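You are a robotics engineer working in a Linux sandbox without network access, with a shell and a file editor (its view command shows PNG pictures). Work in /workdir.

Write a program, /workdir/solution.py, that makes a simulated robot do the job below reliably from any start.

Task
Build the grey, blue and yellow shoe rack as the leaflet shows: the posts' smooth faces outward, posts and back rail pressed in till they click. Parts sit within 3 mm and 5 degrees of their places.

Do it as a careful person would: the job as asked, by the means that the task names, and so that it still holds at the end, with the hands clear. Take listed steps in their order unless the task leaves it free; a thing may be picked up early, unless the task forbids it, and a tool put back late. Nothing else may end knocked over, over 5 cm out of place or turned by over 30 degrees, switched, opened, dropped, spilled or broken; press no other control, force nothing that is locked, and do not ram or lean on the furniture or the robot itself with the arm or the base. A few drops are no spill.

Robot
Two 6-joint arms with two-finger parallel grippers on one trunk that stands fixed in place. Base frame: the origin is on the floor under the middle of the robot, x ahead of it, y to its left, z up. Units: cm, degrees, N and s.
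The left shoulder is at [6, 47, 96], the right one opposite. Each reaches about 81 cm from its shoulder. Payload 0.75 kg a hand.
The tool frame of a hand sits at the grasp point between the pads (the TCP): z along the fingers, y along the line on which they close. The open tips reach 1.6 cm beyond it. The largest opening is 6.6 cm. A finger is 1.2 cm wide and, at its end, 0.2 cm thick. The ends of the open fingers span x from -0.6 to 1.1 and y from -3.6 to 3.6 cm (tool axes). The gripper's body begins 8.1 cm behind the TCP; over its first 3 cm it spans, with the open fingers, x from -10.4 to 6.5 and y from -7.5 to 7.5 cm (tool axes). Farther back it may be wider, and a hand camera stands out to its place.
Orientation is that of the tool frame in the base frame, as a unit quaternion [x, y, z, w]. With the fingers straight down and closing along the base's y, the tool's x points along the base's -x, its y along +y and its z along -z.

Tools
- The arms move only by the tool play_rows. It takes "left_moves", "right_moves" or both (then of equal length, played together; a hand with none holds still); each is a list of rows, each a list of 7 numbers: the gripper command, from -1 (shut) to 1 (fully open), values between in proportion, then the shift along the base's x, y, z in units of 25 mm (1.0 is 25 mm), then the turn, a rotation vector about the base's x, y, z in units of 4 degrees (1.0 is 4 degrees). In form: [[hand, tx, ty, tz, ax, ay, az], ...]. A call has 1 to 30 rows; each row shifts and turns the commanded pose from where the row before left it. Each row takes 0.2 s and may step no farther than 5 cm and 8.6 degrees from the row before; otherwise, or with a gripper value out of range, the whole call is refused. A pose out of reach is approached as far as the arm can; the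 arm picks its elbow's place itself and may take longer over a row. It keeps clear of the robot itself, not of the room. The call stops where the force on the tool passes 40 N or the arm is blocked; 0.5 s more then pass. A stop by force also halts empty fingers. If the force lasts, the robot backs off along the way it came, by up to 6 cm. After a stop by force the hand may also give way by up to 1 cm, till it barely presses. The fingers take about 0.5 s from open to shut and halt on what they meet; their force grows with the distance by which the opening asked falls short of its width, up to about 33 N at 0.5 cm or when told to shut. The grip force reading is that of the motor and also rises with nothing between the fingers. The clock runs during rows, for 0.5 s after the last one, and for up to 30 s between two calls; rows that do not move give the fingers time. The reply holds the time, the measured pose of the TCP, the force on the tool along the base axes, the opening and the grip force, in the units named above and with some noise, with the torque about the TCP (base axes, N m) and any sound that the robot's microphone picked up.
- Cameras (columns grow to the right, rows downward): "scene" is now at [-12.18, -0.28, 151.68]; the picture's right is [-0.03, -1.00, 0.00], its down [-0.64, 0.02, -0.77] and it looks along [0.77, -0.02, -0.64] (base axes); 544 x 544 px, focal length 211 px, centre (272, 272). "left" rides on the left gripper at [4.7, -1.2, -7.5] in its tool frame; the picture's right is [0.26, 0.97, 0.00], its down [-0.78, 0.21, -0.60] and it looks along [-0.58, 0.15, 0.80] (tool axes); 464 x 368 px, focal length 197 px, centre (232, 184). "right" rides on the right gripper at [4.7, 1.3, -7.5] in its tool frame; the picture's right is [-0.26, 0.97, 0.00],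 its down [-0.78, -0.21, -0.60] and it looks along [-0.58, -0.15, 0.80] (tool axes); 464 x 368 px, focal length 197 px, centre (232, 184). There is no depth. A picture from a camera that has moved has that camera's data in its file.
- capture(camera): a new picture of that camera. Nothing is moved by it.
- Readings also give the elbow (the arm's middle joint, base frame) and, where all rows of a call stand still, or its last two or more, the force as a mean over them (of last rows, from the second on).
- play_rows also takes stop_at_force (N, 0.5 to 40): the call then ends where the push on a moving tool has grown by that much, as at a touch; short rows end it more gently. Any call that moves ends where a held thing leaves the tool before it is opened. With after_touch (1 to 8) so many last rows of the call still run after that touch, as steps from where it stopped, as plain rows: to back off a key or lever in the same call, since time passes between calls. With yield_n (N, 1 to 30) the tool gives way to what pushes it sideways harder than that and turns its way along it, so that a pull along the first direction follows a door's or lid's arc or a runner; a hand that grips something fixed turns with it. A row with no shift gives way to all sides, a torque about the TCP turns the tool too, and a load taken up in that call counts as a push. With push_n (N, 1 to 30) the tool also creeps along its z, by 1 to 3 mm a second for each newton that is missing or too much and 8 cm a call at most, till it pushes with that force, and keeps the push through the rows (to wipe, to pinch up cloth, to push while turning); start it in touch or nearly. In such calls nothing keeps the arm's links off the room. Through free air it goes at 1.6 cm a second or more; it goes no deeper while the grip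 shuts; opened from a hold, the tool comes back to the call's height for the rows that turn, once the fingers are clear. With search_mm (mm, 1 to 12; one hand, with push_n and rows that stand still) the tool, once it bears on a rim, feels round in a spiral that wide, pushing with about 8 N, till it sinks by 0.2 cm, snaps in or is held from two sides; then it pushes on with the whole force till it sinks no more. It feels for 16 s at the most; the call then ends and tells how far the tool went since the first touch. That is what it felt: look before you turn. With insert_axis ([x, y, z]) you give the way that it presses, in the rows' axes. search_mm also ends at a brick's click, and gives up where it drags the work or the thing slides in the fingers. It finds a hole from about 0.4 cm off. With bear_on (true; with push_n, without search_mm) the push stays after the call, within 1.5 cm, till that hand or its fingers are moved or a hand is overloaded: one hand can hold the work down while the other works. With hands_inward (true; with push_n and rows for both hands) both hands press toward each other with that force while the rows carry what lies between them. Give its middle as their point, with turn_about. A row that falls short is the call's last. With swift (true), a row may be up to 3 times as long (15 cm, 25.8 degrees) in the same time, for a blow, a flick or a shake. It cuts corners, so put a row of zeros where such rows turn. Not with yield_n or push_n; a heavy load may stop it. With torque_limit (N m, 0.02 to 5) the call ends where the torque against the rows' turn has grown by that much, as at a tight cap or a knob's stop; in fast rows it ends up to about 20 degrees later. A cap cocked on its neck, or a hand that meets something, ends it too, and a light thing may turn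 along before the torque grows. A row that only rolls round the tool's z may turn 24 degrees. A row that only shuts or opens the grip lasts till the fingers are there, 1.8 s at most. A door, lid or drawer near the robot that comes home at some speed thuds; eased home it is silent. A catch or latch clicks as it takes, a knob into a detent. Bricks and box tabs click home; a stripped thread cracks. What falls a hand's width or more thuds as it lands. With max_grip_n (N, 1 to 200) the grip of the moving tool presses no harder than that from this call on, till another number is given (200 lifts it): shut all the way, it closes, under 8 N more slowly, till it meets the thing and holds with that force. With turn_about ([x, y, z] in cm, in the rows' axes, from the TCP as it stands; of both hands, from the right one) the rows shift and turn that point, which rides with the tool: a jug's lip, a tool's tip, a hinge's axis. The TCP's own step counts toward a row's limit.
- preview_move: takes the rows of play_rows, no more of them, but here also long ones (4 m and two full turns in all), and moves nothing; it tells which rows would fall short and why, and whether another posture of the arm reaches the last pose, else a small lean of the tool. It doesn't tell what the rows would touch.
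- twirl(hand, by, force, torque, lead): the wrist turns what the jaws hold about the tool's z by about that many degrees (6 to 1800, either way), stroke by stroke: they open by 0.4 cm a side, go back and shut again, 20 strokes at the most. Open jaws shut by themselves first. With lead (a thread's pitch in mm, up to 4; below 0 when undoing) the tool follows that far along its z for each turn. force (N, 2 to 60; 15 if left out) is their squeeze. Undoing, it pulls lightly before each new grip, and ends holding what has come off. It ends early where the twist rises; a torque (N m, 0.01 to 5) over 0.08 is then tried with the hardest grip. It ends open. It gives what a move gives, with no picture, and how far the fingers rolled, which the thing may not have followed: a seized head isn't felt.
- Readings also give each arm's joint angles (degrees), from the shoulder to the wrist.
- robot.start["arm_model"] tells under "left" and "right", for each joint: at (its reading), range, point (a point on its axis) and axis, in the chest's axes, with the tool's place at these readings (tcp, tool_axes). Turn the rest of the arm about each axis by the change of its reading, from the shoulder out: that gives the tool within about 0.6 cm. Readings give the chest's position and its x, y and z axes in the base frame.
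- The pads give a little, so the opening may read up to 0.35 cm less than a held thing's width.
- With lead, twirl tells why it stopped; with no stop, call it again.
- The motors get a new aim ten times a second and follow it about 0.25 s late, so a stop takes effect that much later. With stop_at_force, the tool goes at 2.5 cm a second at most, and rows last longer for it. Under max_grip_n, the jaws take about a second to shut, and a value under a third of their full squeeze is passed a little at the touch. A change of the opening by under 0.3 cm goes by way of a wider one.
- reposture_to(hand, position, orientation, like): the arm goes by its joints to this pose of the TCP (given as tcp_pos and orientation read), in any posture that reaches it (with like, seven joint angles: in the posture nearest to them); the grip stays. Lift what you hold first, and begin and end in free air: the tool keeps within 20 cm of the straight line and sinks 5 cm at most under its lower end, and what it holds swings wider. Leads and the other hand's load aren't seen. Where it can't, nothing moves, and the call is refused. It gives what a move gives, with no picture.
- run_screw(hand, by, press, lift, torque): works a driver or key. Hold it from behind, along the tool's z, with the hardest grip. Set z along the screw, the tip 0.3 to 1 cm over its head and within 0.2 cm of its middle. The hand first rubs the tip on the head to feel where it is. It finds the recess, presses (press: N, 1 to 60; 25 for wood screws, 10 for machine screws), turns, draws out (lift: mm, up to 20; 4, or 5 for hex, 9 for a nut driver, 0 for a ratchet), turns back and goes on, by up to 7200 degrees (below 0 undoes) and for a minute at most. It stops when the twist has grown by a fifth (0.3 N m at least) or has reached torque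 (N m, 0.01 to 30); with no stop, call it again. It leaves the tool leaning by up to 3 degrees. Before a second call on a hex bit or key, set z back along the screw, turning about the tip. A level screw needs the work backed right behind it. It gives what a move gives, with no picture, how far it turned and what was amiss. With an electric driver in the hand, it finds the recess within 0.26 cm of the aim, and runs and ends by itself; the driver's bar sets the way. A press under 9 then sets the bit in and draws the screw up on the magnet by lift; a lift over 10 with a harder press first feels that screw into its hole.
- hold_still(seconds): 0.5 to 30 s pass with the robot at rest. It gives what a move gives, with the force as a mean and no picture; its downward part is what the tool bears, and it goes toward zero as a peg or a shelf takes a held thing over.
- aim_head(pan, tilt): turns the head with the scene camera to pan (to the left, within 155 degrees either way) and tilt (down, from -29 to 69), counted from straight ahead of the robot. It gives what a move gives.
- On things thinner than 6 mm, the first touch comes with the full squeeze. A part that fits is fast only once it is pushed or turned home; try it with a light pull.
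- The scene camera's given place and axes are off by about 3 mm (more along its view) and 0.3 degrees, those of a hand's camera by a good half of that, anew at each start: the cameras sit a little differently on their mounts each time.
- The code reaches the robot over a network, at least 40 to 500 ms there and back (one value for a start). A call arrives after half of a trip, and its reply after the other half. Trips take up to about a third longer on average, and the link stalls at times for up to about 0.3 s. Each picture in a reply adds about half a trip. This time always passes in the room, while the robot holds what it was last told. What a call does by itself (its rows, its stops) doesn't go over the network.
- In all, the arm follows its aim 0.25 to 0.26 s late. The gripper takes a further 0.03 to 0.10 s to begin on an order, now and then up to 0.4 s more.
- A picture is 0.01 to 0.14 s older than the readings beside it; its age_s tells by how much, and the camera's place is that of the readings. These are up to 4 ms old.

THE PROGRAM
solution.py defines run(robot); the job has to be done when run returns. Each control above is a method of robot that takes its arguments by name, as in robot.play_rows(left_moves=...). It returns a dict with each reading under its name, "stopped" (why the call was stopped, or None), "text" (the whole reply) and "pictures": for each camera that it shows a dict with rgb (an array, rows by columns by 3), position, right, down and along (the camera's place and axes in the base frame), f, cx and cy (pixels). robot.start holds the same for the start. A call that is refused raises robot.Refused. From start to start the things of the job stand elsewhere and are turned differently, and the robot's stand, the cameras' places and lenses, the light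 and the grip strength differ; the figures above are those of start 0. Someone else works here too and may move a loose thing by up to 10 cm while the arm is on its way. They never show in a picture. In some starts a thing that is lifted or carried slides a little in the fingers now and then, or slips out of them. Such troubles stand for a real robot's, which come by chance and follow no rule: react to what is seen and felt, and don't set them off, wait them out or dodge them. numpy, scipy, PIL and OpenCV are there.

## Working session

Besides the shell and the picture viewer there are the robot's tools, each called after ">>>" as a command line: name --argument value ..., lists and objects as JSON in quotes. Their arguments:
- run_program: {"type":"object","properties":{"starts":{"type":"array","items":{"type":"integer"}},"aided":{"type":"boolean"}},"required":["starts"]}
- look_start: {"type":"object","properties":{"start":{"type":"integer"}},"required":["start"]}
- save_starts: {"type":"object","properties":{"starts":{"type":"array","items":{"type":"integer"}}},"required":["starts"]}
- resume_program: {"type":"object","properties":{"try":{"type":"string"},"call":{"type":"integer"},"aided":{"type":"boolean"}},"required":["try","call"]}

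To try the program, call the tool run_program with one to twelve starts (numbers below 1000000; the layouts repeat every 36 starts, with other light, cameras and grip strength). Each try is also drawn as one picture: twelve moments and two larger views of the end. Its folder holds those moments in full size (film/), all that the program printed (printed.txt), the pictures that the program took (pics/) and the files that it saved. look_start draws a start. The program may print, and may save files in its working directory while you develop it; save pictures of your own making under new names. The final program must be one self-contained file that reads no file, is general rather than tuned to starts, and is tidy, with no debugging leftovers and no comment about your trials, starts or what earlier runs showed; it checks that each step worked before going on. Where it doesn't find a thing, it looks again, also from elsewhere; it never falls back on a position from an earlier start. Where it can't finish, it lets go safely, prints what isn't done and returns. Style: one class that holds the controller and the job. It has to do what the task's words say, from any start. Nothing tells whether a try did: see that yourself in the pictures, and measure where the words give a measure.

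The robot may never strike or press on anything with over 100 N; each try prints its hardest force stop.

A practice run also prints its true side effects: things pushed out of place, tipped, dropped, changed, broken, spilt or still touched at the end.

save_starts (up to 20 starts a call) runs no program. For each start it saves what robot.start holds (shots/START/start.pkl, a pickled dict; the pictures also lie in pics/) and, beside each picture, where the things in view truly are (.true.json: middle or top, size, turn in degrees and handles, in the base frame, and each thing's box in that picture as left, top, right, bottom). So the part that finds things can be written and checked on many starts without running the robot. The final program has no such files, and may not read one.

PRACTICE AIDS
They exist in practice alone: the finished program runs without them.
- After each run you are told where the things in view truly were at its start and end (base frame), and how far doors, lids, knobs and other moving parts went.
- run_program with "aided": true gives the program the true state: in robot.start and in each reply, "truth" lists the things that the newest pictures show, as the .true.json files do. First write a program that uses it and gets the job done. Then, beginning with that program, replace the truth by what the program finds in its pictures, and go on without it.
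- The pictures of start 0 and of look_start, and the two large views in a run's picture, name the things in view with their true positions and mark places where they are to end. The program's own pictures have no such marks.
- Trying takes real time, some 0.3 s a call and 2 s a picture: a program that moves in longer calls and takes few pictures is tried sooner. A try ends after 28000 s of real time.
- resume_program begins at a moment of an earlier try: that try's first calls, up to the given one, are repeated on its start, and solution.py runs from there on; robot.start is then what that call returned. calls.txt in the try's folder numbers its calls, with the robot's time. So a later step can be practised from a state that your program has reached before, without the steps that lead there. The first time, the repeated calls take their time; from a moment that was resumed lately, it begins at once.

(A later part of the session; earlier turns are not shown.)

```bash
cd /workdir && cat src/e_core.py
```

```text
# ---------------------------------------------------------------- the job

FRICTION = np.array([0.3, 0.62, 0.37, 0.15, 0.15, 0.25])
PLAY = np.array([0.08, 0.09, 0.12, 0.14, 0.14, 0.14])
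ARM_SPREAD = np.r_[0.7, 0.6, 0.8, 1.7, 1.5, 1.7, PLAY]


def lever(T, middle, pivot):
    """Maps a twist in the axes of T about a point in it to one in the base axes about the pivot."""
    R = T[:3, :3]
    return np.block([[R, np.radians(np.cross(R.T, pivot - apply(T, middle))).T], [np.zeros((3, 3)), R]])


def spread(shift, turn):
    return np.diag(np.r_[np.ones(3) * shift, np.ones(3) * turn] ** 2)


MISFIT = {'side post': spread(0.02, 0.15), 'corner post': spread(0.02, 0.15), 'shelf': spread(0.02, 0.08),
          'rail': spread(0.03, 0.15), 'board': spread(0.1, 0.2)}


class ShoeRackJob:
    """Controller and job. One Kalman filter holds the arms' hidden errors, the cameras' mounts and the parts' poses."""

    def __init__(self, robot):
        self.robot, self.rng = robot, np.random.default_rng(0)
        self.cov, self.nodes, self.things, self.arms, self.eyes = np.zeros((0, 0)), [], {}, {}, {}
        for hand in SIDES:
            self.arms[hand] = self.add_node(hand, None, None, np.diag(ARM_SPREAD ** 2), terms=np.zeros(len(ARM_SPREAD)),
                                            side=np.zeros(6), pressed=False, q=None, grip=1.0, held=None)
        self.take_in(robot.start)
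        for name, picture in robot.start['pictures'].items():
            arm = self.arms.get(name)
            mount = inv(arm.read) @ camera_pose(picture) if arm else camera_pose(picture)
            self.eyes[name] = self.add_node(name + ' eye', arm, mount, spread(0.17, 0.2) if arm else spread(0.3, 0.3),
                                            mount=mount, lens=lens_of(picture), taught=False,
                                            grey=guess_grey(picture, 0.13 if arm else 0.04))
        self.board = self.add_thing('board', 'board', 'wood', np.eye(4), None)
        self.base = self.add_thing('grey shelf', 'shelf', 'grey', np.eye(4), self.board)
        for name, T in HOLDERS.items():
            colour, kind = name.rstrip(' 12').split(' ', 1)
            self.add_thing(name, kind, colour, T, self.board)
        # Nothing that is yet to be found stands higher than this.
        self.unseen = TABLE + 28

    # ------------------------------------------------------------ what is where

    def add_node(self, name, parent, T, cov, middle=np.zeros(3), **more):
        node = Rec(name=name, parent=parent, T=T, middle=middle,
                   slot=slice(len(self.cov), len(self.cov) + len(cov)), **more)
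        self.cov = block_diag(self.cov, cov) if self.nodes else cov
        self.nodes.append(node)
        return node

    def add_thing(self, name, kind, colour, T, parent):
        model = KINDS[kind]
        self.things[name] = self.add_node(name, parent, T, spread(0.1, 0.7), model.shape.middle, kind=kind,
                                          colour=colour, shape=model.shape, solid=model.solid, known=False,
                                          fitted=False, suspect=False, misses=0, blame=0.0, face=0.0)
        return self.things[name]

    def pose(self, node):
        return node.T if node.parent is None else self.pose(node.parent) @ node.T

    def holder(self, thing):
        """The hand that holds a thing, if any."""
        return next((hand for hand, arm in self.arms.items() if arm.held is thing), None)

    def rack(self):
        """The grey shelf and all that has been built on it."""
        return [thing for thing in self.things.values() if thing.fitted or thing is self.base]

    def loose_parts(self):
        return [thing for thing in self.things.values() if thing.name in HOLDERS and thing.known and not thing.fitted]

    def centre(self, node):
        return apply(self.pose(node), node.middle)

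    def slope(self, node, pivot):
        """How a node shifts and turns about the pivot as the filter's state changes."""
        H = np.zeros((6, len(self.cov)))
        while node:
            if node.name in self.arms:
                arm = links(node.name, node.q)
                shifts = np.radians(np.cross(arm.axes, pivot - arm.places))
                H[:, node.slot] = np.tile(np.vstack([shifts.T, arm.axes.T]), 2)
            else:
                H[:, node.slot] = lever(self.pose(node), node.middle, pivot)
            node = node.parent
        return H

    def doubt(self, node, against, pivot):
        """Covariance of one node's pose against another's."""
        H = self.slope(node, pivot) - self.slope(against, pivot)
        return H @ self.cov @ H.T

    def nudge(self, change):
        for node in self.nodes:
            step = change[node.slot]
            if node.name in self.arms:
                node.terms = node.terms + step
                self.set_reading(node, node.read)
            else:
                node.T = node.T @ moved(np.eye(4), step[:3], step[3:], node.middle)

    def attach(self, node, parent):
        """Let a thing ride with another from now on, or with none."""
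        T, pivot = self.pose(node), self.centre(node)
        F = np.eye(len(self.cov))
        F[node.slot] = np.linalg.solve(lever(T, node.middle, pivot),
                                       self.slope(node, pivot) - self.slope(parent, pivot))
        self.cov = F @ self.cov @ F.T
        node.parent, node.T = parent, inv(self.pose(parent)) @ T if parent else T

    def put(self, node, parent, T, cov):
        """Forget where a thing was: it is now at T against the parent."""
        self.cov[node.slot], self.cov[:, node.slot] = 0, 0
        self.cov[node.slot, node.slot] = cov
        node.parent, node.T = parent, T

    def rest(self, thing, T, cov):
        """A thing is now known to rest at a pose in the base frame, on the board or beside it."""
        self.put(thing, self.board, inv(self.board.T) @ T, cov)
        thing.known, thing.suspect, thing.face = True, False, 0.0
        if np.any(np.abs(apply(thing.T, thing.middle)[:2]) > (18, 45)):
            self.attach(thing, None)

    def lose(self, thing, why):
        """Give up on where a thing is; it has to be found anew."""
        if self.holder(thing):
            self.arms[self.holder(thing)].held = None
        self.rest(thing, self.pose(thing), spread(1, 5))
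        thing.known = False
        raise Trouble(f'the {thing.name} {why}')

    def loosen(self, node, cov, axes=None):
        """Allow that a thing has moved; cov is in its own axes or the given ones."""
        turn = np.eye(6) if axes is None else np.kron(np.eye(2), self.pose(node)[:3, :3].T @ axes)
        self.cov[node.slot, node.slot] += turn @ cov @ turn.T

    def set_reading(self, arm, read):
        """Take a new tool pose as read. Its joints are off by fixed errors, and by play that changes as they move."""
        q = joints_for(arm.name, read) + arm.terms[:6] + arm.terms[6:]
        if arm.q is not None:
            keep, play = np.ones(len(self.cov)), np.arange(arm.slot.stop - 6, arm.slot.stop)
            keep[play] = np.exp(-np.abs(joints_for(arm.name, read) - joints_for(arm.name, arm.read)) / 10)
            self.cov *= np.outer(keep, keep)
            self.cov[play, play] += (1 - keep[play] ** 2) * PLAY ** 2
            arm.terms = arm.terms * keep[arm.slot]
        arm.read, arm.q, arm.T = read, q, links(arm.name, q).T

    def take_in(self, reply):
        self.reply = reply
        for hand, arm in self.arms.items():
            rotation = Rotation.from_quat(reply[hand + '_orientation']).as_matrix()
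            self.set_reading(arm, frame(reply[hand + '_tcp_pos'], rotation))
            arm.width = reply[hand + '_width']

    def arm_solid(self, hand, grow=0.0):
        return whole_arm(hand, self.arms[hand].T, self.arms[hand].width, grow)

    def solids(self, skip=()):
        """Everything known that can be in the way, by name."""
        found = {name: carried(self.pose(thing), thing.solid) for name, thing in self.things.items() if thing.known}
        found.update({hand: self.arm_solid(hand) for hand in SIDES})
        return {name: solid for name, solid in found.items() if name not in skip}

    def keep_out(self):
        """Where the leaflet stands, and the things beyond the board's left end lie."""
        return boxes([(21, 45, 5, 58, -1, 33), (-25, 25, 45, 90, -1, 9)], self.board.T)

    def obstacles(self, skip=()):
        fixed = [boxes((25, 120, -110, 110, 0, self.unseen)), BODY, *([self.keep_out()] if self.board.known else [])]
        return joined([*fixed, *self.solids(skip).values()])

    # ------------------------------------------------------------ looking

    def snap(self, camera):
        """A new picture, with the camera's best known pose and what may stand in front of things."""
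        eye, arm = self.eyes[camera], self.arms.get(camera)
        picture = self.robot.capture(camera=camera)['pictures'][camera]
        if arm:
            self.set_reading(arm, camera_pose(picture) @ inv(eye.mount))
        else:
            eye.T, eye.mount = camera_pose(picture) @ inv(eye.mount) @ eye.T, camera_pose(picture)
        view = make_view(picture, eye.grey)
        view.eye, view.T = eye, self.pose(eye)
        if arm:
            view.free = clear_of_fingers(view, eye.T, arm.width)
        self.cast_screens(view)
        return view

    def cast_screens(self, view):
        view.T, view.screens = self.pose(view.eye), self.solids(SIDES)
        view.screens.update({hand: self.arm_solid(hand, 0.15)
                             for hand, arm in self.arms.items() if arm is not view.eye.parent})

    def sight(self, view, things, enough=0.55):
        """Fit things to the newest picture and let the filter learn from those that are found. Gives their sights."""
        self.cast_screens(view)
        sights, sought = ([Rec(view=view, body=thing, T=self.pose(thing), expected=self.pose(thing),
                               pivot=self.centre(thing)) for thing in things] for _ in range(2))
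        cov = self.sight_cov(sights)
        refine(sights, cov)
        if search(sought, cov, self.rng):
            refine(sought, cov)
            near, far = (sum(s.support * np.sqrt(s.count) for s in trial) for trial in (sights, sought))
            sights = sought if far > 1.04 * near else sights
        found = [s for s in sights if s.count >= 15 and s.support >= enough]
        if found and any(s.count and s.support < enough for s in sights):
            refine(found, self.sight_cov(found), (2, 1.5))
        for s in found:
            if s.body.kind == 'side post':
                s.body.face = np.clip(s.body.face + ribs_agree(view, s.body, s.T)[0], -1.2, 1.2)
        if found:
            self.learn(found)
        return sights

    def sight_slope(self, sights):
        return np.vstack([self.slope(s.body, s.pivot) - self.slope(s.view.eye, s.pivot) for s in sights])

    def sight_cov(self, sights):
        H = self.sight_slope(sights)
        return H @ self.cov @ H.T + block_diag(*[MISFIT[s.body.kind] for s in sights])

    def learn(self, sights):
        view, total = sights[0].view, np.zeros(len(self.cov))
        info, pull = block_diag(*[s.info for s in sights]), np.concatenate([s.pull for s in sights])
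        for _ in range(3):
            back = view.T @ inv(self.pose(view.eye))
            miss = np.concatenate([twist_to(back @ self.pose(s.body), s.T, s.pivot) for s in sights])
            H = self.sight_slope(sights)
            gain = self.cov @ H.T @ np.linalg.inv(np.eye(len(info)) + info @ self.sight_cov(sights))
            change = gain @ (info @ (miss + H @ total) + pull) - total
            total += change
            self.nudge(change)
        self.cov -= gain @ info @ H @ self.cov
        self.cov = (self.cov + self.cov.T) / 2

    # ------------------------------------------------------------ moving

    def riders(self, hand):
        """Spheres that ride with the tool: the hand and what it holds."""
        arm = self.arms[hand]
        spheres = [hand_spheres(hand, round(arm.width, 1))]
        if arm.held:
            spheres.append(beads(carried(arm.held.T, arm.held.solid), 1.2 if arm.held.kind == 'shelf' else 0.55))
        return np.vstack(spheres)

    def play(self, moves, **options):
        """Play the rows given for each hand. Gives why the arms stopped early, if they did."""
        for first in range(0, max(map(len, moves.values())), 30):
            some = {hand + '_moves': np.array(rows[first:first + 30]).tolist() for hand, rows in moves.items()}
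            self.take_in(self.robot.play_rows(**some, **options))
            for arm in self.arms.values():
                if arm.held and arm.width < 0.25:
                    self.lose(arm.held, 'has slipped out of the fingers')
                if arm.held and arm.held.known and arm.width < arm.held.width - 1.2:
                    arm.held.known = False
                    raise Trouble(f'the {arm.held.name} has rolled in the fingers')
            # A row that falls short ends the call as well, though it isn't reported as a stop.
            short = next((why for name, why in self.reply.items() if 'out of reach' in name), None)
            if self.reply['stopped'] or short:
                return self.reply['stopped'] or short
        return None

    def rows_along(self, hand, path):
        """Rows that go through the postures and then rest, leading each joint by its friction."""
        arm = self.arms[hand]
        aims = [arm.q + FRICTION * arm.side]
        for before, q in zip([arm.q, *path], path):
            arm.side = np.clip(arm.side + np.sign(q - before) * ramp(np.abs(q - before), 0.02, 0.1) * 2, -1, 1)
            aims.append(q + FRICTION * arm.side)
        aims = np.array(aims) - arm.terms[:6] - arm.terms[6:]
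        poses, rows = links(hand, np.vstack([aims[:1], np.clip(aims[1:], *STOPS)])).T, []
        for A, B in zip(poses, poses[1:]):
            shift, turn = gap(A, B)
            count = int(max(norm(shift) / 4.9, norm(turn) / 8.5)) + 1
            rows += [np.r_[arm.grip, shift / 2.5 / count, turn / 4 / count]] * count
        return rows + [np.r_[arm.grip, np.zeros(6)]] * 2

    def follow(self, hand, path, **options):
        arm = self.arms[hand]
        if arm.pressed and 'push_n' not in options:
            # Pressing down has left the joints on that side of their friction.
            joints = links(hand, arm.q)
            arm.side = np.clip(arm.side - np.cross(joints.axes, arm.T[:3, 3] - joints.places)[:, 2] / 8, -1, 1)
        arm.pressed = 'push_n' in options
        return self.play({hand: self.rows_along(hand, path)}, **options)

    def paced(self, hand, postures, step):
        """Postures along a fine path, a row apart, starting and ending gently."""
        poses = links(hand, postures).T
        turns = np.degrees(Rotation.from_matrix(poses[1:, :3, :3] @ np.swapaxes(poses[:-1, :3, :3], 1, 2)).magnitude())
        shifts, bends = norm(np.diff(poses[:, :3, 3], axis=0)), np.abs(np.diff(postures, axis=0)).max(1)
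        gone = np.r_[0, np.cumsum(np.max([shifts, turns / 2, bends / 3], 0) + 1e-9)]
        count = int(np.ceil(gone[-1] / step)) + (2 if gone[-1] > 2.5 else 0)
        speed = np.minimum(np.minimum(np.arange(count) + 1, count - np.arange(count)) / 3, 1)
        marks = gone[-1] * np.cumsum(speed) / speed.sum()
        return np.column_stack([np.interp(marks, gone, column) for column in postures.T])

    def travel(self, hand, T):
        """Go to a pose by a clear way. Where the robot balks at coming near itself, go on with a wider berth."""
        arm, goal, spheres = self.arms[hand], joints_for(hand, T), self.riders(hand)
        for berth in (0, 1.5, 3, 4.5):
            wider = [carried(np.eye(4), part, berth) for part in (BODY, self.arm_solid(other(hand))) if berth]
            solid = joined([self.obstacles([hand, arm.held and arm.held.name]), *wider])
            room = lambda q: room_for(hand, q, spheres, solid, 2.6)
            stops = slack(goal) > -6 and route(hand, arm.q, goal, room, self.rng)
            if not stops:
                raise Trouble(f'no way for the {hand} arm')
            why = self.follow(hand, np.vstack([self.paced(hand, strides(a, b, 1.5), 4.0)
                                               for a, b in zip(stops, stops[1:])]))
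            if self.reply['stopped']:
                break
            if not why or norm(gap(arm.T, T)[0]) < 1.5 and norm(gap(arm.T, T)[1]) < 6:
                return
        raise Trouble(f'the {hand} arm was stopped: {why}')

    def slide(self, hand, T, step=1.5, **options):
        """Go to a pose in a straight line, but not so far that the wrist would straighten and flip."""
        arm = self.arms[hand]
        shift, turn = gap(arm.T, T)
        count = int(max(norm(shift), norm(turn) / 2) / step) + 1
        path = [joints_for(hand, between(arm.T, T, (k + 1) / count)) for k in range(count)]
        return self.follow(hand, list(takewhile(lambda q: q[4] > min(7, arm.q[4]), path)), **options)

    def approach(self, hand, T, force, step=1.5):
        """Go toward a pose till something is touched; tell whether it was. As the joints turn round, their friction
        can pass for a touch, so a stop at the very start doesn't count."""
        start = self.arms[hand].T
        stopped = self.slide(hand, T, step, stop_at_force=force)
        if stopped and norm(gap(start, self.arms[hand].T)[0]) < 0.6:
            stopped = self.slide(hand, T, step, stop_at_force=force)
        return stopped

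    def settle(self, hand, T, within=0.12, tries=3, point=np.zeros(3)):
        """Close in on a pose till a point of the tool is within so many cm of its place."""
        for _ in range(tries):
            now = self.arms[hand].T
            if norm(apply(now, point) - apply(T, point)) < within and norm(gap(now, T)[1]) < 5 * within:
                break
            self.slide(hand, T)

    def set_grip(self, hand, width):
        arm = self.arms[hand]
        arm.grip = float(np.clip(width / 3.3 - 1, -1, 1))
        self.play({hand: [np.r_[arm.grip, np.zeros(6)]] * 2})
```

```bash
cd /workdir && cat src/f_plan.py src/g_hands.py
```

```text
    # ------------------------------------------------------------ choosing grips and places

    def tool_costs(self, hand, thing, poses, tools, widths, give=0.0):
        """What each tool pose against a part costs if that rests at the first pose and is held at the others;
        inf where it won't do. The margins are less by give."""
        tools = np.array(poses) @ tools[:, None]
        q = joints_for(hand, np.concatenate([tools, *[backed(tools[:, :1], back) for back in (1.2, 2.6, BACK)]], 1))
        loose, cost = slack(q).min(1) + 4 * give, np.full(len(tools), np.inf)
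        solid = self.obstacles([thing.name, *SIDES])
        for width in np.unique(widths[loose > 1]):
            some = np.flatnonzero((loose > 1) & (widths == width))
            spheres = closing_spheres(hand, width)
            # The fingertips may come close to things; the rest of the hand needs more room.
            depth = -spheres[:, 2]
            margin = 0.25 * ramp(depth, -1, 1) + (0.55 + give / 2) * ramp(depth, 2, 8) - give
            spheres = spheres + np.outer(margin, (0, 0, 0, 1))
            room = room_for(hand, q[some].reshape(-1, 6), spheres, solid, 1.5).reshape(len(some), -1).min(1)
            tightness = 0.8 * (1 - ramp(room, 0, 1.2)) + 1.2 * (1 - ramp(loose[some], 1, 14))
            cost[some] = np.where(room > 0.05, tightness, np.inf)
        return cost

    def pick_costs(self, hand, thing, daring, T):
        """For each grip, what it costs to take a part that rests at T with it, and the best tool pose and width."""
        grips, picks = grips_of(thing.kind), picks_of(thing.kind, daring > 0)
        # The fingertips may touch what the part lies on.
        poses = [frame(rise * EZ) @ T for rise in ((0.3, 5, 12) if thing.kind == 'shelf' and daring else (0.4, 3))]
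        each = picks.cost + self.tool_costs(hand, thing, poses, picks.T, picks.width, 0.35 * max(daring - 1, 0))
        cost, tools, widths = np.full(len(grips.width), np.inf), grips.T.copy(), grips.width.copy()
        for k in np.argsort(-each):
            cost[picks.grip[k]], tools[picks.grip[k]], widths[picks.grip[k]] = each[k], picks.T[k], picks.width[k]
        return grips.hold + cost + thing.blame, tools, widths

    def can_pick(self, thing, daring, T):
        return any(np.isfinite(self.pick_costs(hand, thing, daring, T)[0]).any() for hand in SIDES)

    def meeting(self, thing, tools, widths):
        """A pose in the air at which both hands can hold a part, by the given tool poses against it."""
        count, board = 1500, self.board.T[:3, 3]
        ways = {hand: tool[:3, 2] for hand, tool in tools.items()}
        across = unit(apply(tools['left'], -HAND * EZ) - apply(tools['right'], -HAND * EZ))
        onward = unit(np.cross(across, np.cross(ways['right'] + ways['left'] + 1e-3, across)))
        turns = spin(1, self.rng.uniform(-180, 180, count) * (1 if ways['left'] @ ways['right'] < -0.6 else 0.35) + 40)
        turns = Rotation.from_rotvec(self.rng.normal(size=(count, 3)) * 18, degrees=True).as_matrix() @ turns
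        places = self.rng.uniform((board[0] - 10, -12, 86), (board[0] + 12, 12, 124), (count, 3))
        poses = frame(places, turns @ np.array([onward, across, np.cross(onward, across)])) @ frame(-thing.middle)
        q = {hand: joints_for(hand, np.stack([poses @ tool, backed(poses @ tool, BACK)], 1))
             for hand, tool in tools.items()}
        loose = np.minimum(slack(q['left']), slack(q['right'])).min(1)
        score = np.minimum(loose, 22) - 0.25 * places[:, 2] - 0.3 * np.abs(places[:, 0] - board[0])
        if thing.kind == 'shelf':
            score -= 25 * (1 - np.abs(poses[:, 2, 2]))
        best = np.flatnonzero(loose > 6)
        best = best[np.argsort(-score[best])[:200]]
        solid, part = self.obstacles([thing.name, *SIDES]), beads(thing.solid, 1.2)
        for some in (best[:30], best[30:]):
            if len(some):
                room = [room_for(hand, q[hand][some, k], hand_spheres(hand, opening_for(widths[hand])), solid)
                        for hand in SIDES for k in (0, 1)]
                clear = np.min([*room, clearance(apply(poses[some], part[:, :3]), part[:, 3], solid)], 0) > 3
                if clear.any():
                    return poses[some[clear.argmax()]]
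        return None

    def chain_of_grips(self, thing, goals, daring):
        """The cheapest chain of grips, from hand to hand, that brings a part to one of the goals (lists of poses)."""
        grips, hands = grips_of(thing.kind), list(SIDES)
        n, press = len(grips.width), grips.press + thing.blame
        cost = np.zeros((2 * n + 2, 2 * n + 2))
        source, sink, tools = 2 * n, 2 * n + 1, np.concatenate([grips.T, grips.T])
        passing = lambda room: np.where(room > 0.6, 3 + grips.hold + 1.5 * (1 - ramp(room, 0.6, 2)), 0)
        cost[:n, n:source] = cost[n:source, :n] = passing(grips.apart)
        first, widths = tools.copy(), np.tile(grips.width, 2)
        for k, hand in enumerate(hands):
            own, others = slice(k * n, k * n + n), slice(n - k * n, 2 * n - k * n)
            if self.arms[hand].held is thing:
                held = k * n + thing.grip
                tools[held] = first[held] = inv(thing.T)
                cost[source, held] = 1
                cost[held, others] = passing(room_beside(grips, tools[held], grips.width[thing.grip]))
            elif not self.holder(thing):
                cost[source, own], first[own], widths[own] = self.pick_costs(hand, thing, daring, self.pose(thing))
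            placing = [press + self.tool_costs(hand, thing, goal, tools[own], grips.width) for goal in goals]
            cost[own, sink] = 1 + (np.min(placing, 0) if goals else 0)
            if self.arms[hand].held is thing and goals:
                cost[held, sink] = 1 + press[thing.grip] + self.goal_costs(thing, goals).min()
        cost[~np.isfinite(cost)] = 0
        cost[source] += cost[source] > 0
        meetings = {}
        for _ in range(40):
            lengths, before = dijkstra(cost, indices=source, return_predecessors=True)
            if not np.isfinite(lengths[sink]):
                break
            chain = [before[sink]]
            while before[chain[0]] != source:
                chain.insert(0, before[chain[0]])
            for a, b in zip(chain, chain[1:]):
                if (a, b) not in meetings:
                    meetings[a, b] = self.meeting(thing, {hands[k // n]: tools[k] for k in (a, b)},
                                                  {hands[k // n]: grips.width[k % n] for k in (a, b)})
                if meetings[a, b] is None:
                    cost[a, b] = cost[b, a] = 0
                    break
            else:
                steps = [Rec(hand=hands[k // n], grip=k % n, tool=first[k], width=widths[k]) for k in chain[:1]]
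                steps += [Rec(hand=hands[k // n], grip=k % n, tool=tools[k], width=grips.width[k % n], T=meetings[a, k])
                          for a, k in zip(chain, chain[1:])]
                return Rec(cost=lengths[sink] + 3 * daring, steps=steps)
        return None

    def plan_grips(self, thing, goals, most=3):
        """A chain of grips, with as little daring in the pick as will do; None if there is none."""
        for daring in range(1 if self.holder(thing) else most + 1):
            plan = self.chain_of_grips(thing, goals, daring)
            if plan:
                return plan
        return None

    def goal_costs(self, part, goals):
        """What each goal costs with the grip in which a part is held."""
        tool, width = inv(part.T)[None], grips_of(part.kind).width[[part.grip]]
        return np.concatenate([self.tool_costs(self.holder(part), part, goal, tool, width, 0.4) for goal in goals])

    def viewpoint(self, hand, points, skip, near, avoid=None, keep_off=(), steep=0.55):
        """A clear tool pose from which the hand's camera sees the points well."""
        count, arm, at = 5000, self.arms[hand], points.mean(0)
        if not arm.held:
            self.shape_hand(hand, 6.6)
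        way = unit(self.rng.normal(size=(count, 3)) * (1, 1, 0.7) + unit(at - shoulder(hand)) * (1, 1, 0)
                   - 2 * steep ** 2 * EZ)
        down = unit(np.cross(way, np.cross(self.rng.normal(size=(count, 3)) - 0.7 * EZ, way)))
        R = np.stack([down, np.cross(way, down), way], -1) @ spin(1, self.rng.uniform(6, 30, count))
        distance = near + 28 * self.rng.uniform(size=count) ** 2.5
        eyes = at - way * distance[:, None]
        tools = frame(eyes - R @ self.eyes[hand].T[:3, 3], R)
        q = joints_for(hand, tools)
        score = -distance / near - norm(q - arm.q) / 400 - 6 * steep * np.maximum(np.abs(way[:, 2] + steep) - 0.15, 0)
        if avoid is not None:
            score -= 3 * (way @ avoid) ** 2
        best, eye = np.flatnonzero(slack(q) > 5), self.eyes[hand]
        uv = pixels(eye.lens, apply(inv(tools[best] @ eye.T), points))
        shown = lookup(clear_of_fingers(eye.lens, eye.T, arm.width), uv) * inside(eye.lens, uv, 12)
        score[best] += 3 * shown.mean(-1)
        best = best[np.argsort(-score[best])]
        solid = joined([self.obstacles([hand, arm.held and arm.held.name]), *keep_off])
        screens, choice = joined(self.solids([hand, *skip]).values()), None
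        for first in range(0, len(best), 60):
            if choice and choice[0] > score[best[first]] - 0.3:
                break
            some = best[first:first + 60]
            for k in some[room_for(hand, q[some], self.riders(hand), solid) > 2.8][:20]:
                merit = score[k] - 3 * shadowed(eyes[k], points, screens).mean()
                if choice is None or merit > choice[0]:
                    choice = merit, tools[k]
        if choice is None:
            raise Trouble(f'no viewpoint for the {hand} camera')
        return choice[1]

    # ------------------------------------------------------------ taking and passing

    def landmarks(self, view, but):
        """The few resting things that show best."""
        ranked = []
        for thing in self.things.values():
            if thing.known and thing not in but and not self.holder(thing) and thing.kind != 'board':
                points = apply(self.pose(thing), thing.shape.V[::max(len(thing.shape.V) // 25, 1)])
                size = {'shelf': 4, 'rail': 1.5}.get(thing.kind, 1) / norm(self.centre(thing) - view.T[:3, 3])
                ranked.append((size * in_sight(view, points, [thing.name]).mean(), thing))
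        return [thing for merit, thing in sorted(ranked, key=lambda pair: -pair[0])[:3] if merit > 0.005]

    def take_bearings(self, view, marks):
        """Fix the camera's pose by landmarks. If none is where it was, they may have slid, or the board with them."""
        sights = self.sight(view, marks) if marks else []
        if sum(s.count for s in sights) > 60 and all(s.support < 0.5 or s.count < 30 for s in sights):
            self.log('bearings', *[s.body.name for s in sights])
            self.unsettle(self.board, 3)
            for mark in marks:
                self.unsettle(mark, 0.7)
            sights = self.sight(view, [*marks, self.board])
        for s in sights:
            s.body.suspect |= bool(s.count > 60 and s.support < 0.3)

    def look(self, camera, *things):
        """Take a picture and find things in it, one after the other. Gives a list of sights for each: its own and,
        for a part of the rack, those of other parts that were fitted with it."""
        view, rack = self.snap(camera), self.rack()
        apart = [*things, *(rack if set(things) & set(rack) else [])]
        self.take_bearings(view, self.landmarks(view, apart))
        mates = self.landmarks(view, [*things, *self.loose_parts()])
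        return [self.sight(view, [thing, *(mates if thing in rack else [])]) for thing in things]

    def confirm(self, camera, *things):
        """Look at things. Of one that isn't as expected allow that it has moved; if that doesn't help, it is lost."""
        for amount in (2.5, 5, 0):
            odd = [sights[0].body for sights in self.look(camera, *things) if sum(s.count for s in sights) >= 30
                   and sum(s.count * (s.support - 0.55 + 0.12 * sights[0].body.misses + 0.05 * (len(sights) > 1))
                           for s in sights) < 0]
            if not odd:
                return
            if amount:
                self.unsettle(odd[0], amount)
        thing = odd[0]
        thing.misses += 1
        if self.holder(thing):
            thing.known = False
            raise Trouble(f'the {thing.name} has shifted in the fingers')
        self.lose(self.base if thing.fitted else thing, 'has been moved')

    def watch(self, hand, things, points, keep_off=()):
        """Look at things from a new side, with a hand that sees the points and keeps off some solids."""
        before = unit(points.mean(0) - self.pose(self.eyes[hand])[:3, 3])
        for avoid in (before, None, None):
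            try:
                self.travel(hand, self.viewpoint(hand, points, [thing.name for thing in things], 17, avoid, keep_off))
                break
            except Trouble:
                if not all(thing.known for thing in things):
                    raise
        self.confirm(hand, *things)

    def unsettle(self, thing, amount):
        """Allow that a thing has slid and swung: in the fingers, with the rack on the board, or where it lies."""
        if self.holder(thing):
            T = thing.parent.T
            turn = np.linalg.solve(lever(self.pose(thing), thing.middle, T[:3, 3]), lever(T, np.zeros(3), T[:3, 3]))
            self.loosen(thing, amount ** 2 * turn @ spread((0.12, 0.05, 0.12), (1.5, 3.0, 2.0)) @ turn.T)
            if thing.kind == 'side post' and thing.width < 1.3:
                self.flatten(thing)
        elif thing in self.rack():
            self.loosen(self.base, amount ** 2 * spread((0.5, 0.5, 0), (0, 0, 1.5)))
        elif thing is self.board:
            self.loosen(thing, amount ** 2 * spread((0.25, 0.25, 0), (0, 0, 0.3)))
        else:
            self.loosen(thing, amount ** 2 * spread((0.25, 0.25, 0.08), 2), np.eye(3))

    def flatten(self, post):
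        """Tell the filter that a flat post has no twist between the pads; pictures show its twist poorly."""
        k = post.slot.stop - 1
        gain = self.cov[k] / (self.cov[k, k] + 0.25 ** 2)
        self.nudge(gain * np.degrees(np.arctan(post.T[1, 1] / post.T[1, 0])))
        self.cov -= np.outer(gain, self.cov[k])

    def park(self, hand):
        home = frame((26, -40 * SIDES[hand], 116), DOWNWARD)
        if norm(gap(self.arms[hand].T, home)[0]) > 3:
            self.travel(hand, home)

    def shape_hand(self, hand, width):
        """Open or shut an empty hand; first take it away, if the fingers would meet something."""
        arm = self.arms[hand]
        if abs(3.3 * (arm.grip + 1) - width) > 0.05:
            spheres = np.vstack([hand_spheres(hand, round(w, 1)) for w in np.linspace(arm.width, width, 5)])
            if room_for(hand, arm.q[None], spheres[spheres[:, 2] > -8], self.obstacles([hand]))[0] < 0.2:
                self.park(hand)
            self.set_grip(hand, width)

    def reach_for(self, thing, step):
        """Bring an open hand before its grip on a part and look. Tells whether the part is where it was thought."""
        self.shape_hand(step.hand, opening_for(step.width))
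        before = self.pose(thing) @ step.tool
        try:
            self.travel(step.hand, backed(before, BACK))
        except Trouble:
            self.blame(thing, step.grip, 0.5)
            raise
        self.confirm(step.hand, thing)
        shift, turn = gap(before, self.pose(thing) @ step.tool)
        return norm(shift) < 1 and norm(turn) < 8

    def blame(self, thing, grip, weight):
        """Make a grip that has failed, either way up, less likely to be chosen again."""
        tools = grips_of(thing.kind).T
        thing.blame = thing.blame + 2.5 * weight * np.all(np.isclose(tools[:, :3, 2:], tools[grip, :3, 2:]), (1, 2))

    def take(self, thing, step):
        """Close the hand on a part that lies, stands or is held by the other hand."""
        hand, arm, giver, grips = step.hand, self.arms[step.hand], self.holder(thing), grips_of(thing.kind)
        aim, tool, width = self.pose(thing) @ step.tool, grips.T[step.grip], grips.width[step.grip]
        self.settle(hand, backed(aim, BACK - 0.5), 0.2, 2)
        if not self.approach(hand, aim, 15):
            self.settle(hand, aim, tries=2 if gap(arm.T, aim)[0] @ aim[:3, 2] < 0.3 else 1)
        if gap(arm.T, aim)[0] @ aim[:3, 2] < 0.8:
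            self.set_grip(hand, 0)
        if arm.grip > -1 or not max(width - 0.75, 0.25) < arm.width < step.width + 0.75:
            self.let_go(hand, step.width)
            self.unsettle(thing, 3)
            self.unsettle(self.board, 2)
            self.blame(thing, step.grip, 1)
            raise Trouble(f'the {hand} hand has missed the {thing.name}')
        held = inv(arm.T) @ self.pose(thing)
        if not giver:
            self.unsettle(self.board, 0.3)
            for neighbour in self.loose_parts():
                if neighbour is not thing and self.overlap(thing, neighbour, [0], 0.6):
                    self.unsettle(neighbour, 3)
                    neighbour.suspect = True
        # The pads centre the part and lay it flat between them; along them it stays as it was.
        shift, turn = gap(np.eye(4), held @ tool)
        self.put(thing, arm, frame(shift * (1, 0, 1), rot(turn * (0, 1, 0))) @ inv(tool), np.zeros((6, 6)))
        arm.held, thing.grip, thing.width = thing, step.grip, min(arm.width, width + 0.75)
        self.unsettle(thing, 1 + norm(turn * (1, 0, 1)) / 25)
        if giver:
            self.let_go(giver)

    def hold_at(self, part, T):
        """A held part has turned out to sit at T against the tool."""
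        arm, grips = part.parent, grips_of(part.kind)
        self.put(part, arm, T, spread(0.3, 2))
        off = T @ grips.T
        askew = 3 * (1 - off[:, 2, 2]) + 9 * (1 - off[:, 1, 1])
        part.grip, part.face = np.argmin(norm(off[:, :3, 3]) + askew + np.abs(grips.width - arm.width)), 0.0

    def let_go(self, hand, width=0.0):
        """Open the hand and draw it back till the fingers are clear, or as far as the arm can."""
        arm = self.arms[hand]
        arm.held = None
        if arm.grip == -1:
            self.set_grip(hand, opening_for(max(arm.width, width)))
        backs, rises = np.array(list(product((1, 2, 3, BACK, 5.5, 6.5, 8), (0, 1)))).T
        ways = frame(np.outer(rises, EZ)) @ arm.T @ frame(np.outer(-backs, EZ))
        q = joints_for(hand, ways)
        merit = room_for(hand, q, self.riders(hand), self.obstacles([hand]), 1.4) + np.minimum(slack(q) + 2, 0)
        self.slide(hand, ways[np.argmax(merit + 0.5 * np.minimum(backs, BACK) - 0.05 * backs - 0.4 * rises)])

    def lift(self, hand, height):
        T = moved(self.arms[hand].T, height * EZ)
        self.slide(hand, T, 1.0)
        self.settle(hand, T, 0.8, 2)

    def overlap(self, thing, neighbour, rises, margin=0.0):
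        """How much of a thing would come within a margin of another, if it were raised by these heights."""
        spheres = beads(carried(self.pose(thing), thing.solid))
        points = spheres[:, None, :3] + np.outer(rises, EZ)
        return np.sum(clearance(points, spheres[:, 3:], carried(self.pose(neighbour), neighbour.solid)) < margin)

    def lying_on(self, thing):
        """The loose parts that would be lifted along with a resting one."""
        rises = (1, 2, 3)
        resting = [part for part in self.loose_parts() if not self.holder(part)]
        return [part for part in resting if part is not thing and not self.holder(thing)
                and self.overlap(thing, part, rises, -0.1) > 2 * self.overlap(part, thing, rises, -0.1) + 2]

    def fetch(self, thing, goals):
        """Get a part into the hand, and the grip, that can take it to one of the goals."""
        for part in self.lying_on(thing):
            if self.can_pick(part, 3, self.pose(part)):
                self.set_aside(part)
        for turn in range(9):
            plan, holder = self.plan_grips(thing, goals), self.holder(thing)
            if not plan and (holder or self.can_pick(thing, 3, self.pose(thing))):
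                raise Trouble(f'no grip takes the {thing.name} to its place')
            if not plan:
                self.coax(thing)
            elif not holder:
                step = plan.steps[0]
                self.park(other(step.hand))
                if self.reach_for(thing, step) or turn >= 3:
                    lowest = lambda: apply(self.pose(thing), thing.shape.V)[:, 2].min()
                    clear = lowest() + (6.5 if thing.kind == 'shelf' else 3.5)
                    self.take(thing, step)
                    self.lift(step.hand, max(clear - lowest(), 3.5))
                    self.look(step.hand, thing)
                else:
                    self.unsettle(thing, 2)
                    self.watch(step.hand, [thing], apply(self.pose(thing), thing.shape.V[::9]))
            elif len(plan.steps) > 1:
                step = plan.steps[1]
                self.park(step.hand)
                self.travel(holder, step.T @ inv(thing.T))
                self.reach_for(thing, step)
                self.take(thing, step)
            else:
                return holder
        raise Trouble(f'the {thing.name} does not come to sit right in the hand')
```

```bash
cd /workdir && cat src/h_fit.py src/i_survey.py
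```

```text
    # ------------------------------------------------------------ fitting parts

    def watch_held(self, part, below, points, final):
        """With the free hand look at a held part and the shelf below it; keep off its way to the final pose."""
        arm = part.parent
        keep_off = [whole_arm(arm.name, T, arm.width, 1.2) for T in (arm.T, final @ inv(part.T))]
        self.watch(other(arm.name), [below, part], points, keep_off)

    def push(self, hand, T, force, step):
        """Go toward a pose while pressing down. Tells whether a click was heard."""
        self.slide(hand, T, step, push_n=force, insert_axis=[0, 0, -1])
        return 'snap' in (self.reply.get('heard') or '')

    def draw_in(self, part, place, entry):
        """Draw a leaning part over the shelf till a peg drops in, then right it and press. Tells whether it clicked."""
        arm, way, hole = part.parent, place[:3, :3] @ entry.way, apply(place, entry.tip + PEG * EZ)
        tip = lambda: apply(self.pose(part), entry.tip)
        landing = min(tip()[2], hole[2] + 0.1)
        for _ in range(5):
            rest = (hole + 0.8 * way - tip()) * (1, 1, 0)
            if self.push(arm.name, moved(arm.T, rest * min(1, 0.5 / norm(rest))), 3, 0.1):
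                return True
            self.log('  stroke', place[:3, :3].T @ (tip() - hole))
            if tip()[2] < landing - 0.3 or rest @ way < 0.35:
                break
        if tip()[2] > landing - 0.15:
            return False
        # If it doesn't click where the hand has got to, it has swung in the fingers: go back over the holes.
        for force, back in ((3, 0), (4, 1)):
            pivot = np.r_[tip()[:2], hole[2]]
            righted = moved(arm.T, 0.05 * way + back * (hole - pivot), gap(self.pose(part), place)[1], pivot)
            if self.push(arm.name, righted, force, 0.35 - 0.2 * back) or self.push(arm.name, arm.T, 2 * force, 1):
                return True
            self.log('  upright', place[:3, :3].T @ (tip() - hole))
            if not hole[2] - PEG - 0.3 < tip()[2] < hole[2] - 0.5:
                break
        return False

    def check_reach(self, part, poses):
        """Make sure that the hand can still give a part the poses, as it now sits in the fingers."""
        if slack(joints_for(self.holder(part), np.array(poses) @ inv(part.T))).min() < -2.5:
            self.blame(part, part.grip, 1)
            raise Trouble(f'the {part.name} does not reach its place in this grip')

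    def check_face(self, post):
        """A side post's outline is the same both ways round; make sure that its ribs won't face outward."""
        if post.face < -0.3:
            self.hold_at(post, post.T @ upright(-WALL, 0, 0, 180))
            raise Trouble(f'the {post.name} is the wrong way round')

    def press_in(self, part, below, site, entry):
        """Land a held part, leaning, just short of its holes and draw it in; try again till it clicks."""
        arm = part.parent
        hand, eye, bias = arm.name, other(arm.name), np.zeros(3)
        place = lambda: self.pose(below) @ site
        aim = lambda height: frame(-bias) @ place() @ leant(entry, height) @ inv(part.T)
        watch = lambda: self.watch_held(part, below, apply(place(), KINDS[part.kind].telling), place())
        self.park(eye)
        self.travel(hand, aim(2.0))
        self.unsettle(part, 0.7)
        watch()
        for attempt in range(6):
            self.check_reach(part, [place(), place() @ leant(entry, 0)])
            self.slide(hand, aim(0.9))
            if attempt % 3 == 0:
                watch()
            else:
                self.confirm(eye, below, part)
            self.check_face(part)
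            self.settle(hand, aim(0.4), 0.15, 2, apply(part.T, entry.tip))
            self.slide(hand, aim(-0.15), 0.2)
            miss = (apply(self.pose(part), entry.tip) - apply(place() @ leant(entry, 0), entry.tip)) * (1, 1, 0)
            self.log('landed', attempt, place()[:3, :3].T @ miss)
            bias = bias + 0.5 * miss
            if norm(miss) < 0.35:
                if self.draw_in(part, place(), entry):
                    return
                self.unsettle(below, 0.8)
                self.slide(hand, moved(arm.T, (place()[2, 3] + 0.9 - apply(self.pose(part), entry.tip)[2]) * EZ), 0.5)
                self.unsettle(part, 0.7)
                self.confirm(eye, below, part)
        self.blame(part, part.grip, 2)
        raise Trouble(f'the {part.name} does not go in')

    def goals_at(self, part, place):
        """The poses that a hand must be able to give a part, for each way of fitting it at a place."""
        if part.kind == 'shelf':
            return [[place, frame(3 * EZ) @ place]]
        return [[place, place @ leant(entry, 0.5)] for entry in KINDS[part.kind].entries]

    def placing_cost(self, part, place):
        """What the best grip for fitting a part at a place costs."""
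        grips = grips_of(part.kind)
        return min((grips.press + self.tool_costs(hand, part, goal, grips.T, grips.width)).min()
                   for hand in SIDES for goal in self.goals_at(part, place))

    def bring_in_reach(self, part, below, site):
        """Slide the rack a little, if no good grip could fit a part at a site where it stands."""
        if self.placing_cost(part, self.pose(below) @ site) < 5:
            return
        kept, now, costs = self.base.T, self.pose(self.base), {}
        spheres = beads(self.base.solid)
        around = joined(self.solids([*SIDES, *(thing.name for thing in self.rack())]).values())
        for x, y in product((-3, -1.5, 0, 1.5, 3), repeat=2):
            self.base.T = inv(self.board.T) @ moved(now, (x, y, 0))
            room = clearance(apply(self.pose(self.base), spheres[:, :3])[None] + 0.5 * EZ, spheres[:, 3], around)[0]
            if (x or y) and room > 0.1 and self.base.T[0, 3] > -5.5:
                costs[x, y, 0] = self.placing_cost(part, self.pose(below) @ site) + 0.2 * np.hypot(x, y)
        self.base.T = kept
        shifts = [np.array(shift) for shift in sorted(costs, key=costs.get) if costs[shift] < 6]
        if shifts:
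            self.drag(self.base, apply(self.pose(below), [(0, 0, 0), (0, 4, 0), (4, 0, 0), (-4, 0, 0)]), shifts, 8)

    def clear_rack(self, wanted):
        """Put away what is held but not wanted. With empty hands, look again at loose parts that may have moved,
        and take off the rack any lying on it."""
        for arm in self.arms.values():
            if arm.held and arm.held not in wanted:
                self.set_aside(arm.held)
        for part in self.loose_parts():
            if not any(arm.held for arm in self.arms.values()):
                hand = min(SIDES, key=lambda hand: norm(shoulder(hand) - self.centre(part)))
                if part.suspect:
                    part.suspect = False
                    self.park(other(hand))
                    self.watch(hand, [part], apply(self.pose(part), part.shape.V[::9]))
                if self.overlap(part, self.top_shelf(), (-0.5, -1.5)) > 2:
                    self.set_aside(part)

    def mount(self, parts, sites, below):
        """Click one of some like parts in at one of the free sites of a shelf: whichever is in hand, or easiest."""
        self.clear_rack(parts)
        parts = [part for part in parts if self.holder(part)] or [part for part in parts if not part.fitted]
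        parts = [part for part in parts if not self.lying_on(part)] or parts
        sites = [site for site in sites if not any(thing.parent is below and norm(gap(thing.T, site)[0]) < 2
                                                   for thing in self.rack())]
        for most in (0, 3):
            choices = [(self.plan_grips(part, self.goals_at(part, self.pose(below) @ site), most=most), part, site)
                       for part in parts for site in sites]
            choices = [choice for choice in choices if choice[0]]
            if choices:
                break
        _, part, site = min(choices, key=lambda choice: choice[0].cost, default=(None, parts[0], sites[0]))
        self.bring_in_reach(part, below, site)
        goals = self.goals_at(part, self.pose(below) @ site)
        hand = self.fetch(part, goals)
        self.press_in(part, below, site, KINDS[part.kind].entries[self.goal_costs(part, goals).argmin()])
        self.put(part, below, site, spread((0.05, 0.05, 0.02), (0.1, 0.1, 0.2 if part.kind == 'rail' else 1)))
        part.fitted = True
        self.let_go(hand)
        self.unsettle(below, 1)
        self.confirm(other(hand), below)

    def lay_shelf(self, shelf, below):
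        """Rest a shelf on the posts' tabs and circle it about till it drops over them. If one side stays up,
        that side goes down first in the next attempt."""
        place = lambda x, y, z: self.pose(below) @ frame((x, y, POST + THICK + z))
        tabs = np.array([(11.4, 11.9, 0), (-11.4, 11.9, 0), (12.1, -5.5, 0), (-12.1, -5.5, 0)])
        misfit = lambda: apply(inv(place(0, 0, 0)) @ self.pose(shelf), tabs) - tabs
        seated = lambda play: np.all(np.abs(misfit()) < (play, play, 0.45))
        self.clear_rack([shelf])
        self.bring_in_reach(shelf, below, frame((0, 0, POST + THICK)))
        hand = self.fetch(shelf, self.goals_at(shelf, place(0, 0, 0)))
        eye, lean = other(hand), np.zeros(3)
        watch = lambda: self.watch_held(shelf, below, apply(place(0, 0, -1), tabs), place(0, 0, 0))

        def aim(x, y, z, share=1):
            return place(x, y, z + 0.2 * share * norm(lean)) @ frame(rotation=rot(share * lean)) @ inv(shelf.T)

        self.park(eye)
        self.travel(hand, aim(0, 0, 4))
        if shelf.face < 0:
            shelf.known = False
            raise Trouble(f'the {shelf.name} has fallen and may be the wrong way round')
        self.unsettle(shelf, 1)
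        watch()
        for attempt in range(6):
            self.check_reach(shelf, [place(0, 0, 0), place(0, 0, 1.3)])
            self.settle(hand, aim(0, 0, 2.3), 0.15, 2, shelf.T[:3, 3])
            self.unsettle(shelf, 0.3)
            watch()
            self.settle(hand, aim(0, 0, 1.8), 0.15, 2, shelf.T[:3, 3])
            self.slide(hand, aim(0, 0, 1.2), 0.2)
            steps = np.linspace(0, np.pi, 28)[1:]
            for shares in ([np.ones(27), np.linspace(1, 0, 27)] if lean.any() else [np.zeros(27)]):
                spiral = [aim(r * np.cos(6 * a), r * np.sin(6 * a), 0, share)
                          for a, r, share in zip(steps, 0.55 * np.sqrt(np.abs(np.sin(steps))), shares)]
                rise = self.arms[hand].T[2, 3] - aim(0, 0, 0, shares[0])[2, 3]
                path = joints_for(hand, frame(min(rise, 1.2) * EZ) @ spiral)
                self.follow(hand, path, push_n=2, insert_axis=[0, 0, -1])
            self.unsettle(shelf, 0.6)
            self.unsettle(below, 1.2)
            self.confirm(eye, shelf)
            self.log('spiral', lean, misfit()[:, 2], (inv(place(0, 0, 0)) @ self.pose(shelf))[:2, 3])
            # Once it is down all round it must not be lifted again, or the level below may come along.
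            if seated(np.inf):
                break
            high = tabs[misfit()[:, 2].argmax()] + (0, (0, -12, 12)[attempt % 3], 0)
            lean = 2.2 * np.cross(EZ, unit(high)) * (misfit()[:, 2].min() < 0.8)
            self.lift(hand, 2.6 - misfit()[:, 2].min())
        else:
            raise Trouble(f'the {shelf.name} does not drop over the tabs')
        self.attach(shelf, below)
        self.let_go(hand)
        self.loosen(shelf, spread(0.2, 0.7))
        self.unsettle(below, 0.5)
        self.look(eye, below, shelf)
        self.log('released', misfit()[:, 2], (inv(place(0, 0, 0)) @ self.pose(shelf))[:2, 3])
        for _ in range(3):
            if not seated(0.5):
                self.loosen(shelf, spread(0.4, 1.5))
                self.unsettle(below, 1)
                self.watch(eye, [below, shelf], apply(place(0, 0, -3), tabs))
                self.log('again', misfit()[:, 2], (inv(place(0, 0, 0)) @ self.pose(shelf))[:2, 3])
        if not seated(0.8):
            raise Trouble(f'the {shelf.name} has not stayed in its place')
        self.put(shelf, below, frame((0, 0, POST + THICK)), spread((0.08, 0.08, 0.03), (0.1, 0.1, 0.3)))
        shelf.fitted = True

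    # ------------------------------------------------------------ the first look round

    def fit(self, views, thing, T, cov):
        """Fit a thing to several pictures at once, near a pose. Gives the pose, and how well it explains them."""
        pivot = apply(T, thing.middle)
        sights = [Rec(view=view, body=thing, T=T, expected=T, pivot=pivot) for view in views]
        levers = [lever(frame(view.T[:3, 3]), np.zeros(3), pivot) for view in views]
        own = [H @ view.doubt @ H.T + spread(0.08, 0.15) for H, view in zip(levers, views)]
        cov = np.kron(np.ones((len(views), len(views))), cov) + block_diag(*own)
        search(sights, cov, self.rng)
        refine(sights, cov)
        counts = np.array([s.count for s in sights])
        total = max(counts.sum(), 20)
        return Rec(T=sights[counts.argmax()].T, support=counts @ [s.support for s in sights] / total, sights=sights,
                   painted=sum(s.painted for s in sights) / total, holes=sum(s.holes for s in sights))

    def anchor(self, view):
        """Tie the newest picture to the board, so that it can be used later on."""
        self.cast_screens(view)
        view.on_board, view.doubt = inv(self.board.T) @ view.T, self.doubt(view.eye, self.board, view.T[:3, 3])
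        return view

    def renew(self, views):
        """Bring earlier pictures in line with what is known now."""
        for view in views:
            view.T = self.board.T @ view.on_board
            view.screens.update(self.solids(SIDES))

    def learn_grey(self, view, T):
        """Take the camera's idea of grey from the top of the grey shelf at pose T."""
        points = apply(T, [(x, y, 0) for x in range(-7, 8) for y in range(-7, 8)])
        points = points[in_sight(view, points, ['grey shelf'])]
        if len(points) > 40:
            view.eye.grey = np.median(lookup(view.rgb, pixels(view, apply(inv(view.T), points))), 0).astype(np.float32)
            view.eye.taught = True
            paint(view, view.eye.grey)

    def find_board(self, view):
        """The board is found by the two shelves that stand at its ends."""
        blue, yellow = (biggest_patch(view, colour, TABLE + 14, (20, -80), (85, 80)) for colour in ('blue', 'yellow'))
        yaw = np.degrees(np.arctan2(yellow[0] - blue[0], blue[1] - yellow[1]))
        middle = upright(*(blue + yellow)[:2] / 2, TABLE + 0.9, yaw) @ frame((4, 0, 0))
        self.put(self.board, None, middle, spread((2.5, 2.5, 0.05), (0.05, 0.05, 3)))
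        standing = [self.board, self.things['blue shelf'], self.things['yellow shelf']]
        if min(s.support for s in self.sight(view, standing)) < 0.55:
            raise Trouble('the board is not to be seen')
        for thing in standing:
            thing.known = True

    def follow_board(self, view):
        """If a picture of the head shows that the board has been pushed along, take over its new place."""
        cov, shifts = spread((2.5, 2.5, 0.03), (0.03, 0.03, 5)), product((0, -6, 6, -12, 12), (0, -6, 6, -12, 12), [0])
        stayed = self.fit([self.anchor(view)], self.board, self.board.T, cov / 100)
        best = max((self.fit([view], self.board, moved(self.board.T, shift), cov) for shift in shifts),
                   key=lambda fit: fit.support)
        self.log('board', '%.2f %.2f' % (stayed.support, best.support), *gap(self.board.T, best.T))
        if best.support > max(stayed.support + 0.12, 0.6) and norm(gap(self.board.T, best.T)[0]) > 1.2:
            self.put(self.board, None, best.T, cov / 25)

    def find_base(self, view):
        """Find the grey shelf, or the rack by its top shelf, on the board in a picture of the head."""
        shelf, centre, bare = self.top_shelf(), self.board.T[:2, 3], not self.base.fitted
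        last, on_base = self.pose(shelf), inv(self.pose(self.base)) @ self.pose(shelf)
        middle = biggest_patch(self.anchor(view), shelf.colour, self.board.T[2, 3] + THICK + on_base[2, 3],
                               centre - (19, 22), centre + (19, 22))
        if bare:
            self.learn_grey(view, frame(middle))
        view.screens = {name: solid for name, solid in view.screens.items() if self.things.get(name) not in self.rack()}
        poses = [upright(*middle, yaw)
                 for yaw in (range(0, 180, 15) if bare else yaw_of(last) + np.arange(-30, 31, 15))]
        cov = spread((1.5, 1.5, 0.03), (0.03, 0.03, 7))
        best = max((self.fit([view], shelf, T, cov) for T in poses + [last] * (not bare)), key=lambda fit: fit.support)
        self.log('base', '%.2f' % best.support)
        if best.support < (0.55 if bare else 0.45):
            raise Trouble(f'the {shelf.name} is not to be seen')
        self.rest(self.base, best.T @ inv(on_base), spread((0.4, 0.4, 0.05), (0.05, 0.05, 1.5)))
        if bare:
            self.orient_base([view])

    def oriented(self, views, shelf, T, flips=(0, 180)):
        """Of the ways round that a shelf can be at a pose, fit the one that its holes and outline speak for."""
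        self.renew(views)
        turns = [moved(np.eye(4), turn=rotvec(rot((flip, 0, 0)) @ rot((0, 0, yaw))), about=shelf.middle)
                 for flip in flips for yaw in (0, 90, 180, 270)]
        fits = [self.fit(views, shelf, T @ turn, spread((0.3, 0.3, 0.05), (0.05, 0.05, 1))) for turn in turns]
        self.log('orient', *['%.2f/%.2f(%d)' % (fit.support, fit.holes[0] / max(fit.holes[1], 1), fit.holes[1]) for fit in fits])
        return max(fits, key=lambda fit: fit.support + (fit.holes[0] + 2) / (fit.holes[1] + 5))

    def orient_base(self, views):
        """Tell the grey shelf's back from its other sides by the holes."""
        T = self.oriented(views, self.base, self.pose(self.base), [0]).T
        if norm(gap(T, self.pose(self.base))[1]) > 45:
            self.rest(self.base, T, spread((0.3, 0.3, 0.05), (0.05, 0.05, 1)))

    def view_of(self, hand, spot, near=26.0, steep=0.8):
        """A hand's picture of the table round a spot, from a new side, with the camera's pose fixed by known things."""
        points = spot + np.array([(x, y, 0) for x in (-10, 0, 10) for y in (-10, 0, 10)]) * (near / 26) ** 2
        before = unit(spot - self.pose(self.eyes[hand])[:3, 3])
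        self.travel(hand, self.viewpoint(hand, points, ['grey shelf', 'board'], near, 0.7 * before, steep=steep))
        view = self.snap(hand)
        if not view.eye.taught:
            self.learn_grey(view, self.pose(self.base))
        self.sight(view, self.landmarks(view, []) + [self.board])
        return self.anchor(view)

    def overview(self):
        """Move the arms out of the head's view and find the board and the grey shelf."""
        for hand, arm in self.arms.items():
            self.slide(hand, moved(arm.T, max(111 - arm.T[2, 3], 1) * EZ), 3)
        for hand in SIDES:
            self.park(hand)
        for pan, tilt in ((0, 50), (12, 42), (-12, 58)):
            self.take_in(self.robot.aim_head(pan=pan, tilt=tilt))
            try:
                view = self.snap('scene')
                self.find_board(view)
                self.find_base(view)
                return view
            except Trouble as trouble:
                last = trouble
        raise last

    def survey(self):
        """Find every part: in its holder, or wherever it lies."""
        views = [self.overview()]
        self.unseen = TABLE + 17
        spots = {'left': ((-4, 4), (-4, 22), (-4, -10)), 'right': ((-4, -4), (-6, -26), (-6, -26), (18, -25), (0, -54))}
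        for hand in SIDES:
            views += [self.view_of(hand, apply(self.board.T, (x, y, 2))) for x, y in spots[hand]]
            self.park(hand)
        self.orient_base(views)
        missing = lambda: [thing for thing in self.things.values() if not thing.known]
        for thing in missing() + missing():
            if not thing.known:
                self.renew(views)
                T = self.pose(thing)
                fit = self.fit(self.clearest(views, thing, T, 4), thing, T, spread(0.15, 1))
                thing.known = fit.support > 0.55
                self.log('holder', thing.name, '%.2f' % fit.support)
        for thing in sorted(missing(), key=lambda thing: thing.colour == 'grey'):
            self.find(thing, views)
        self.unseen = TABLE
        return views  # dev
```

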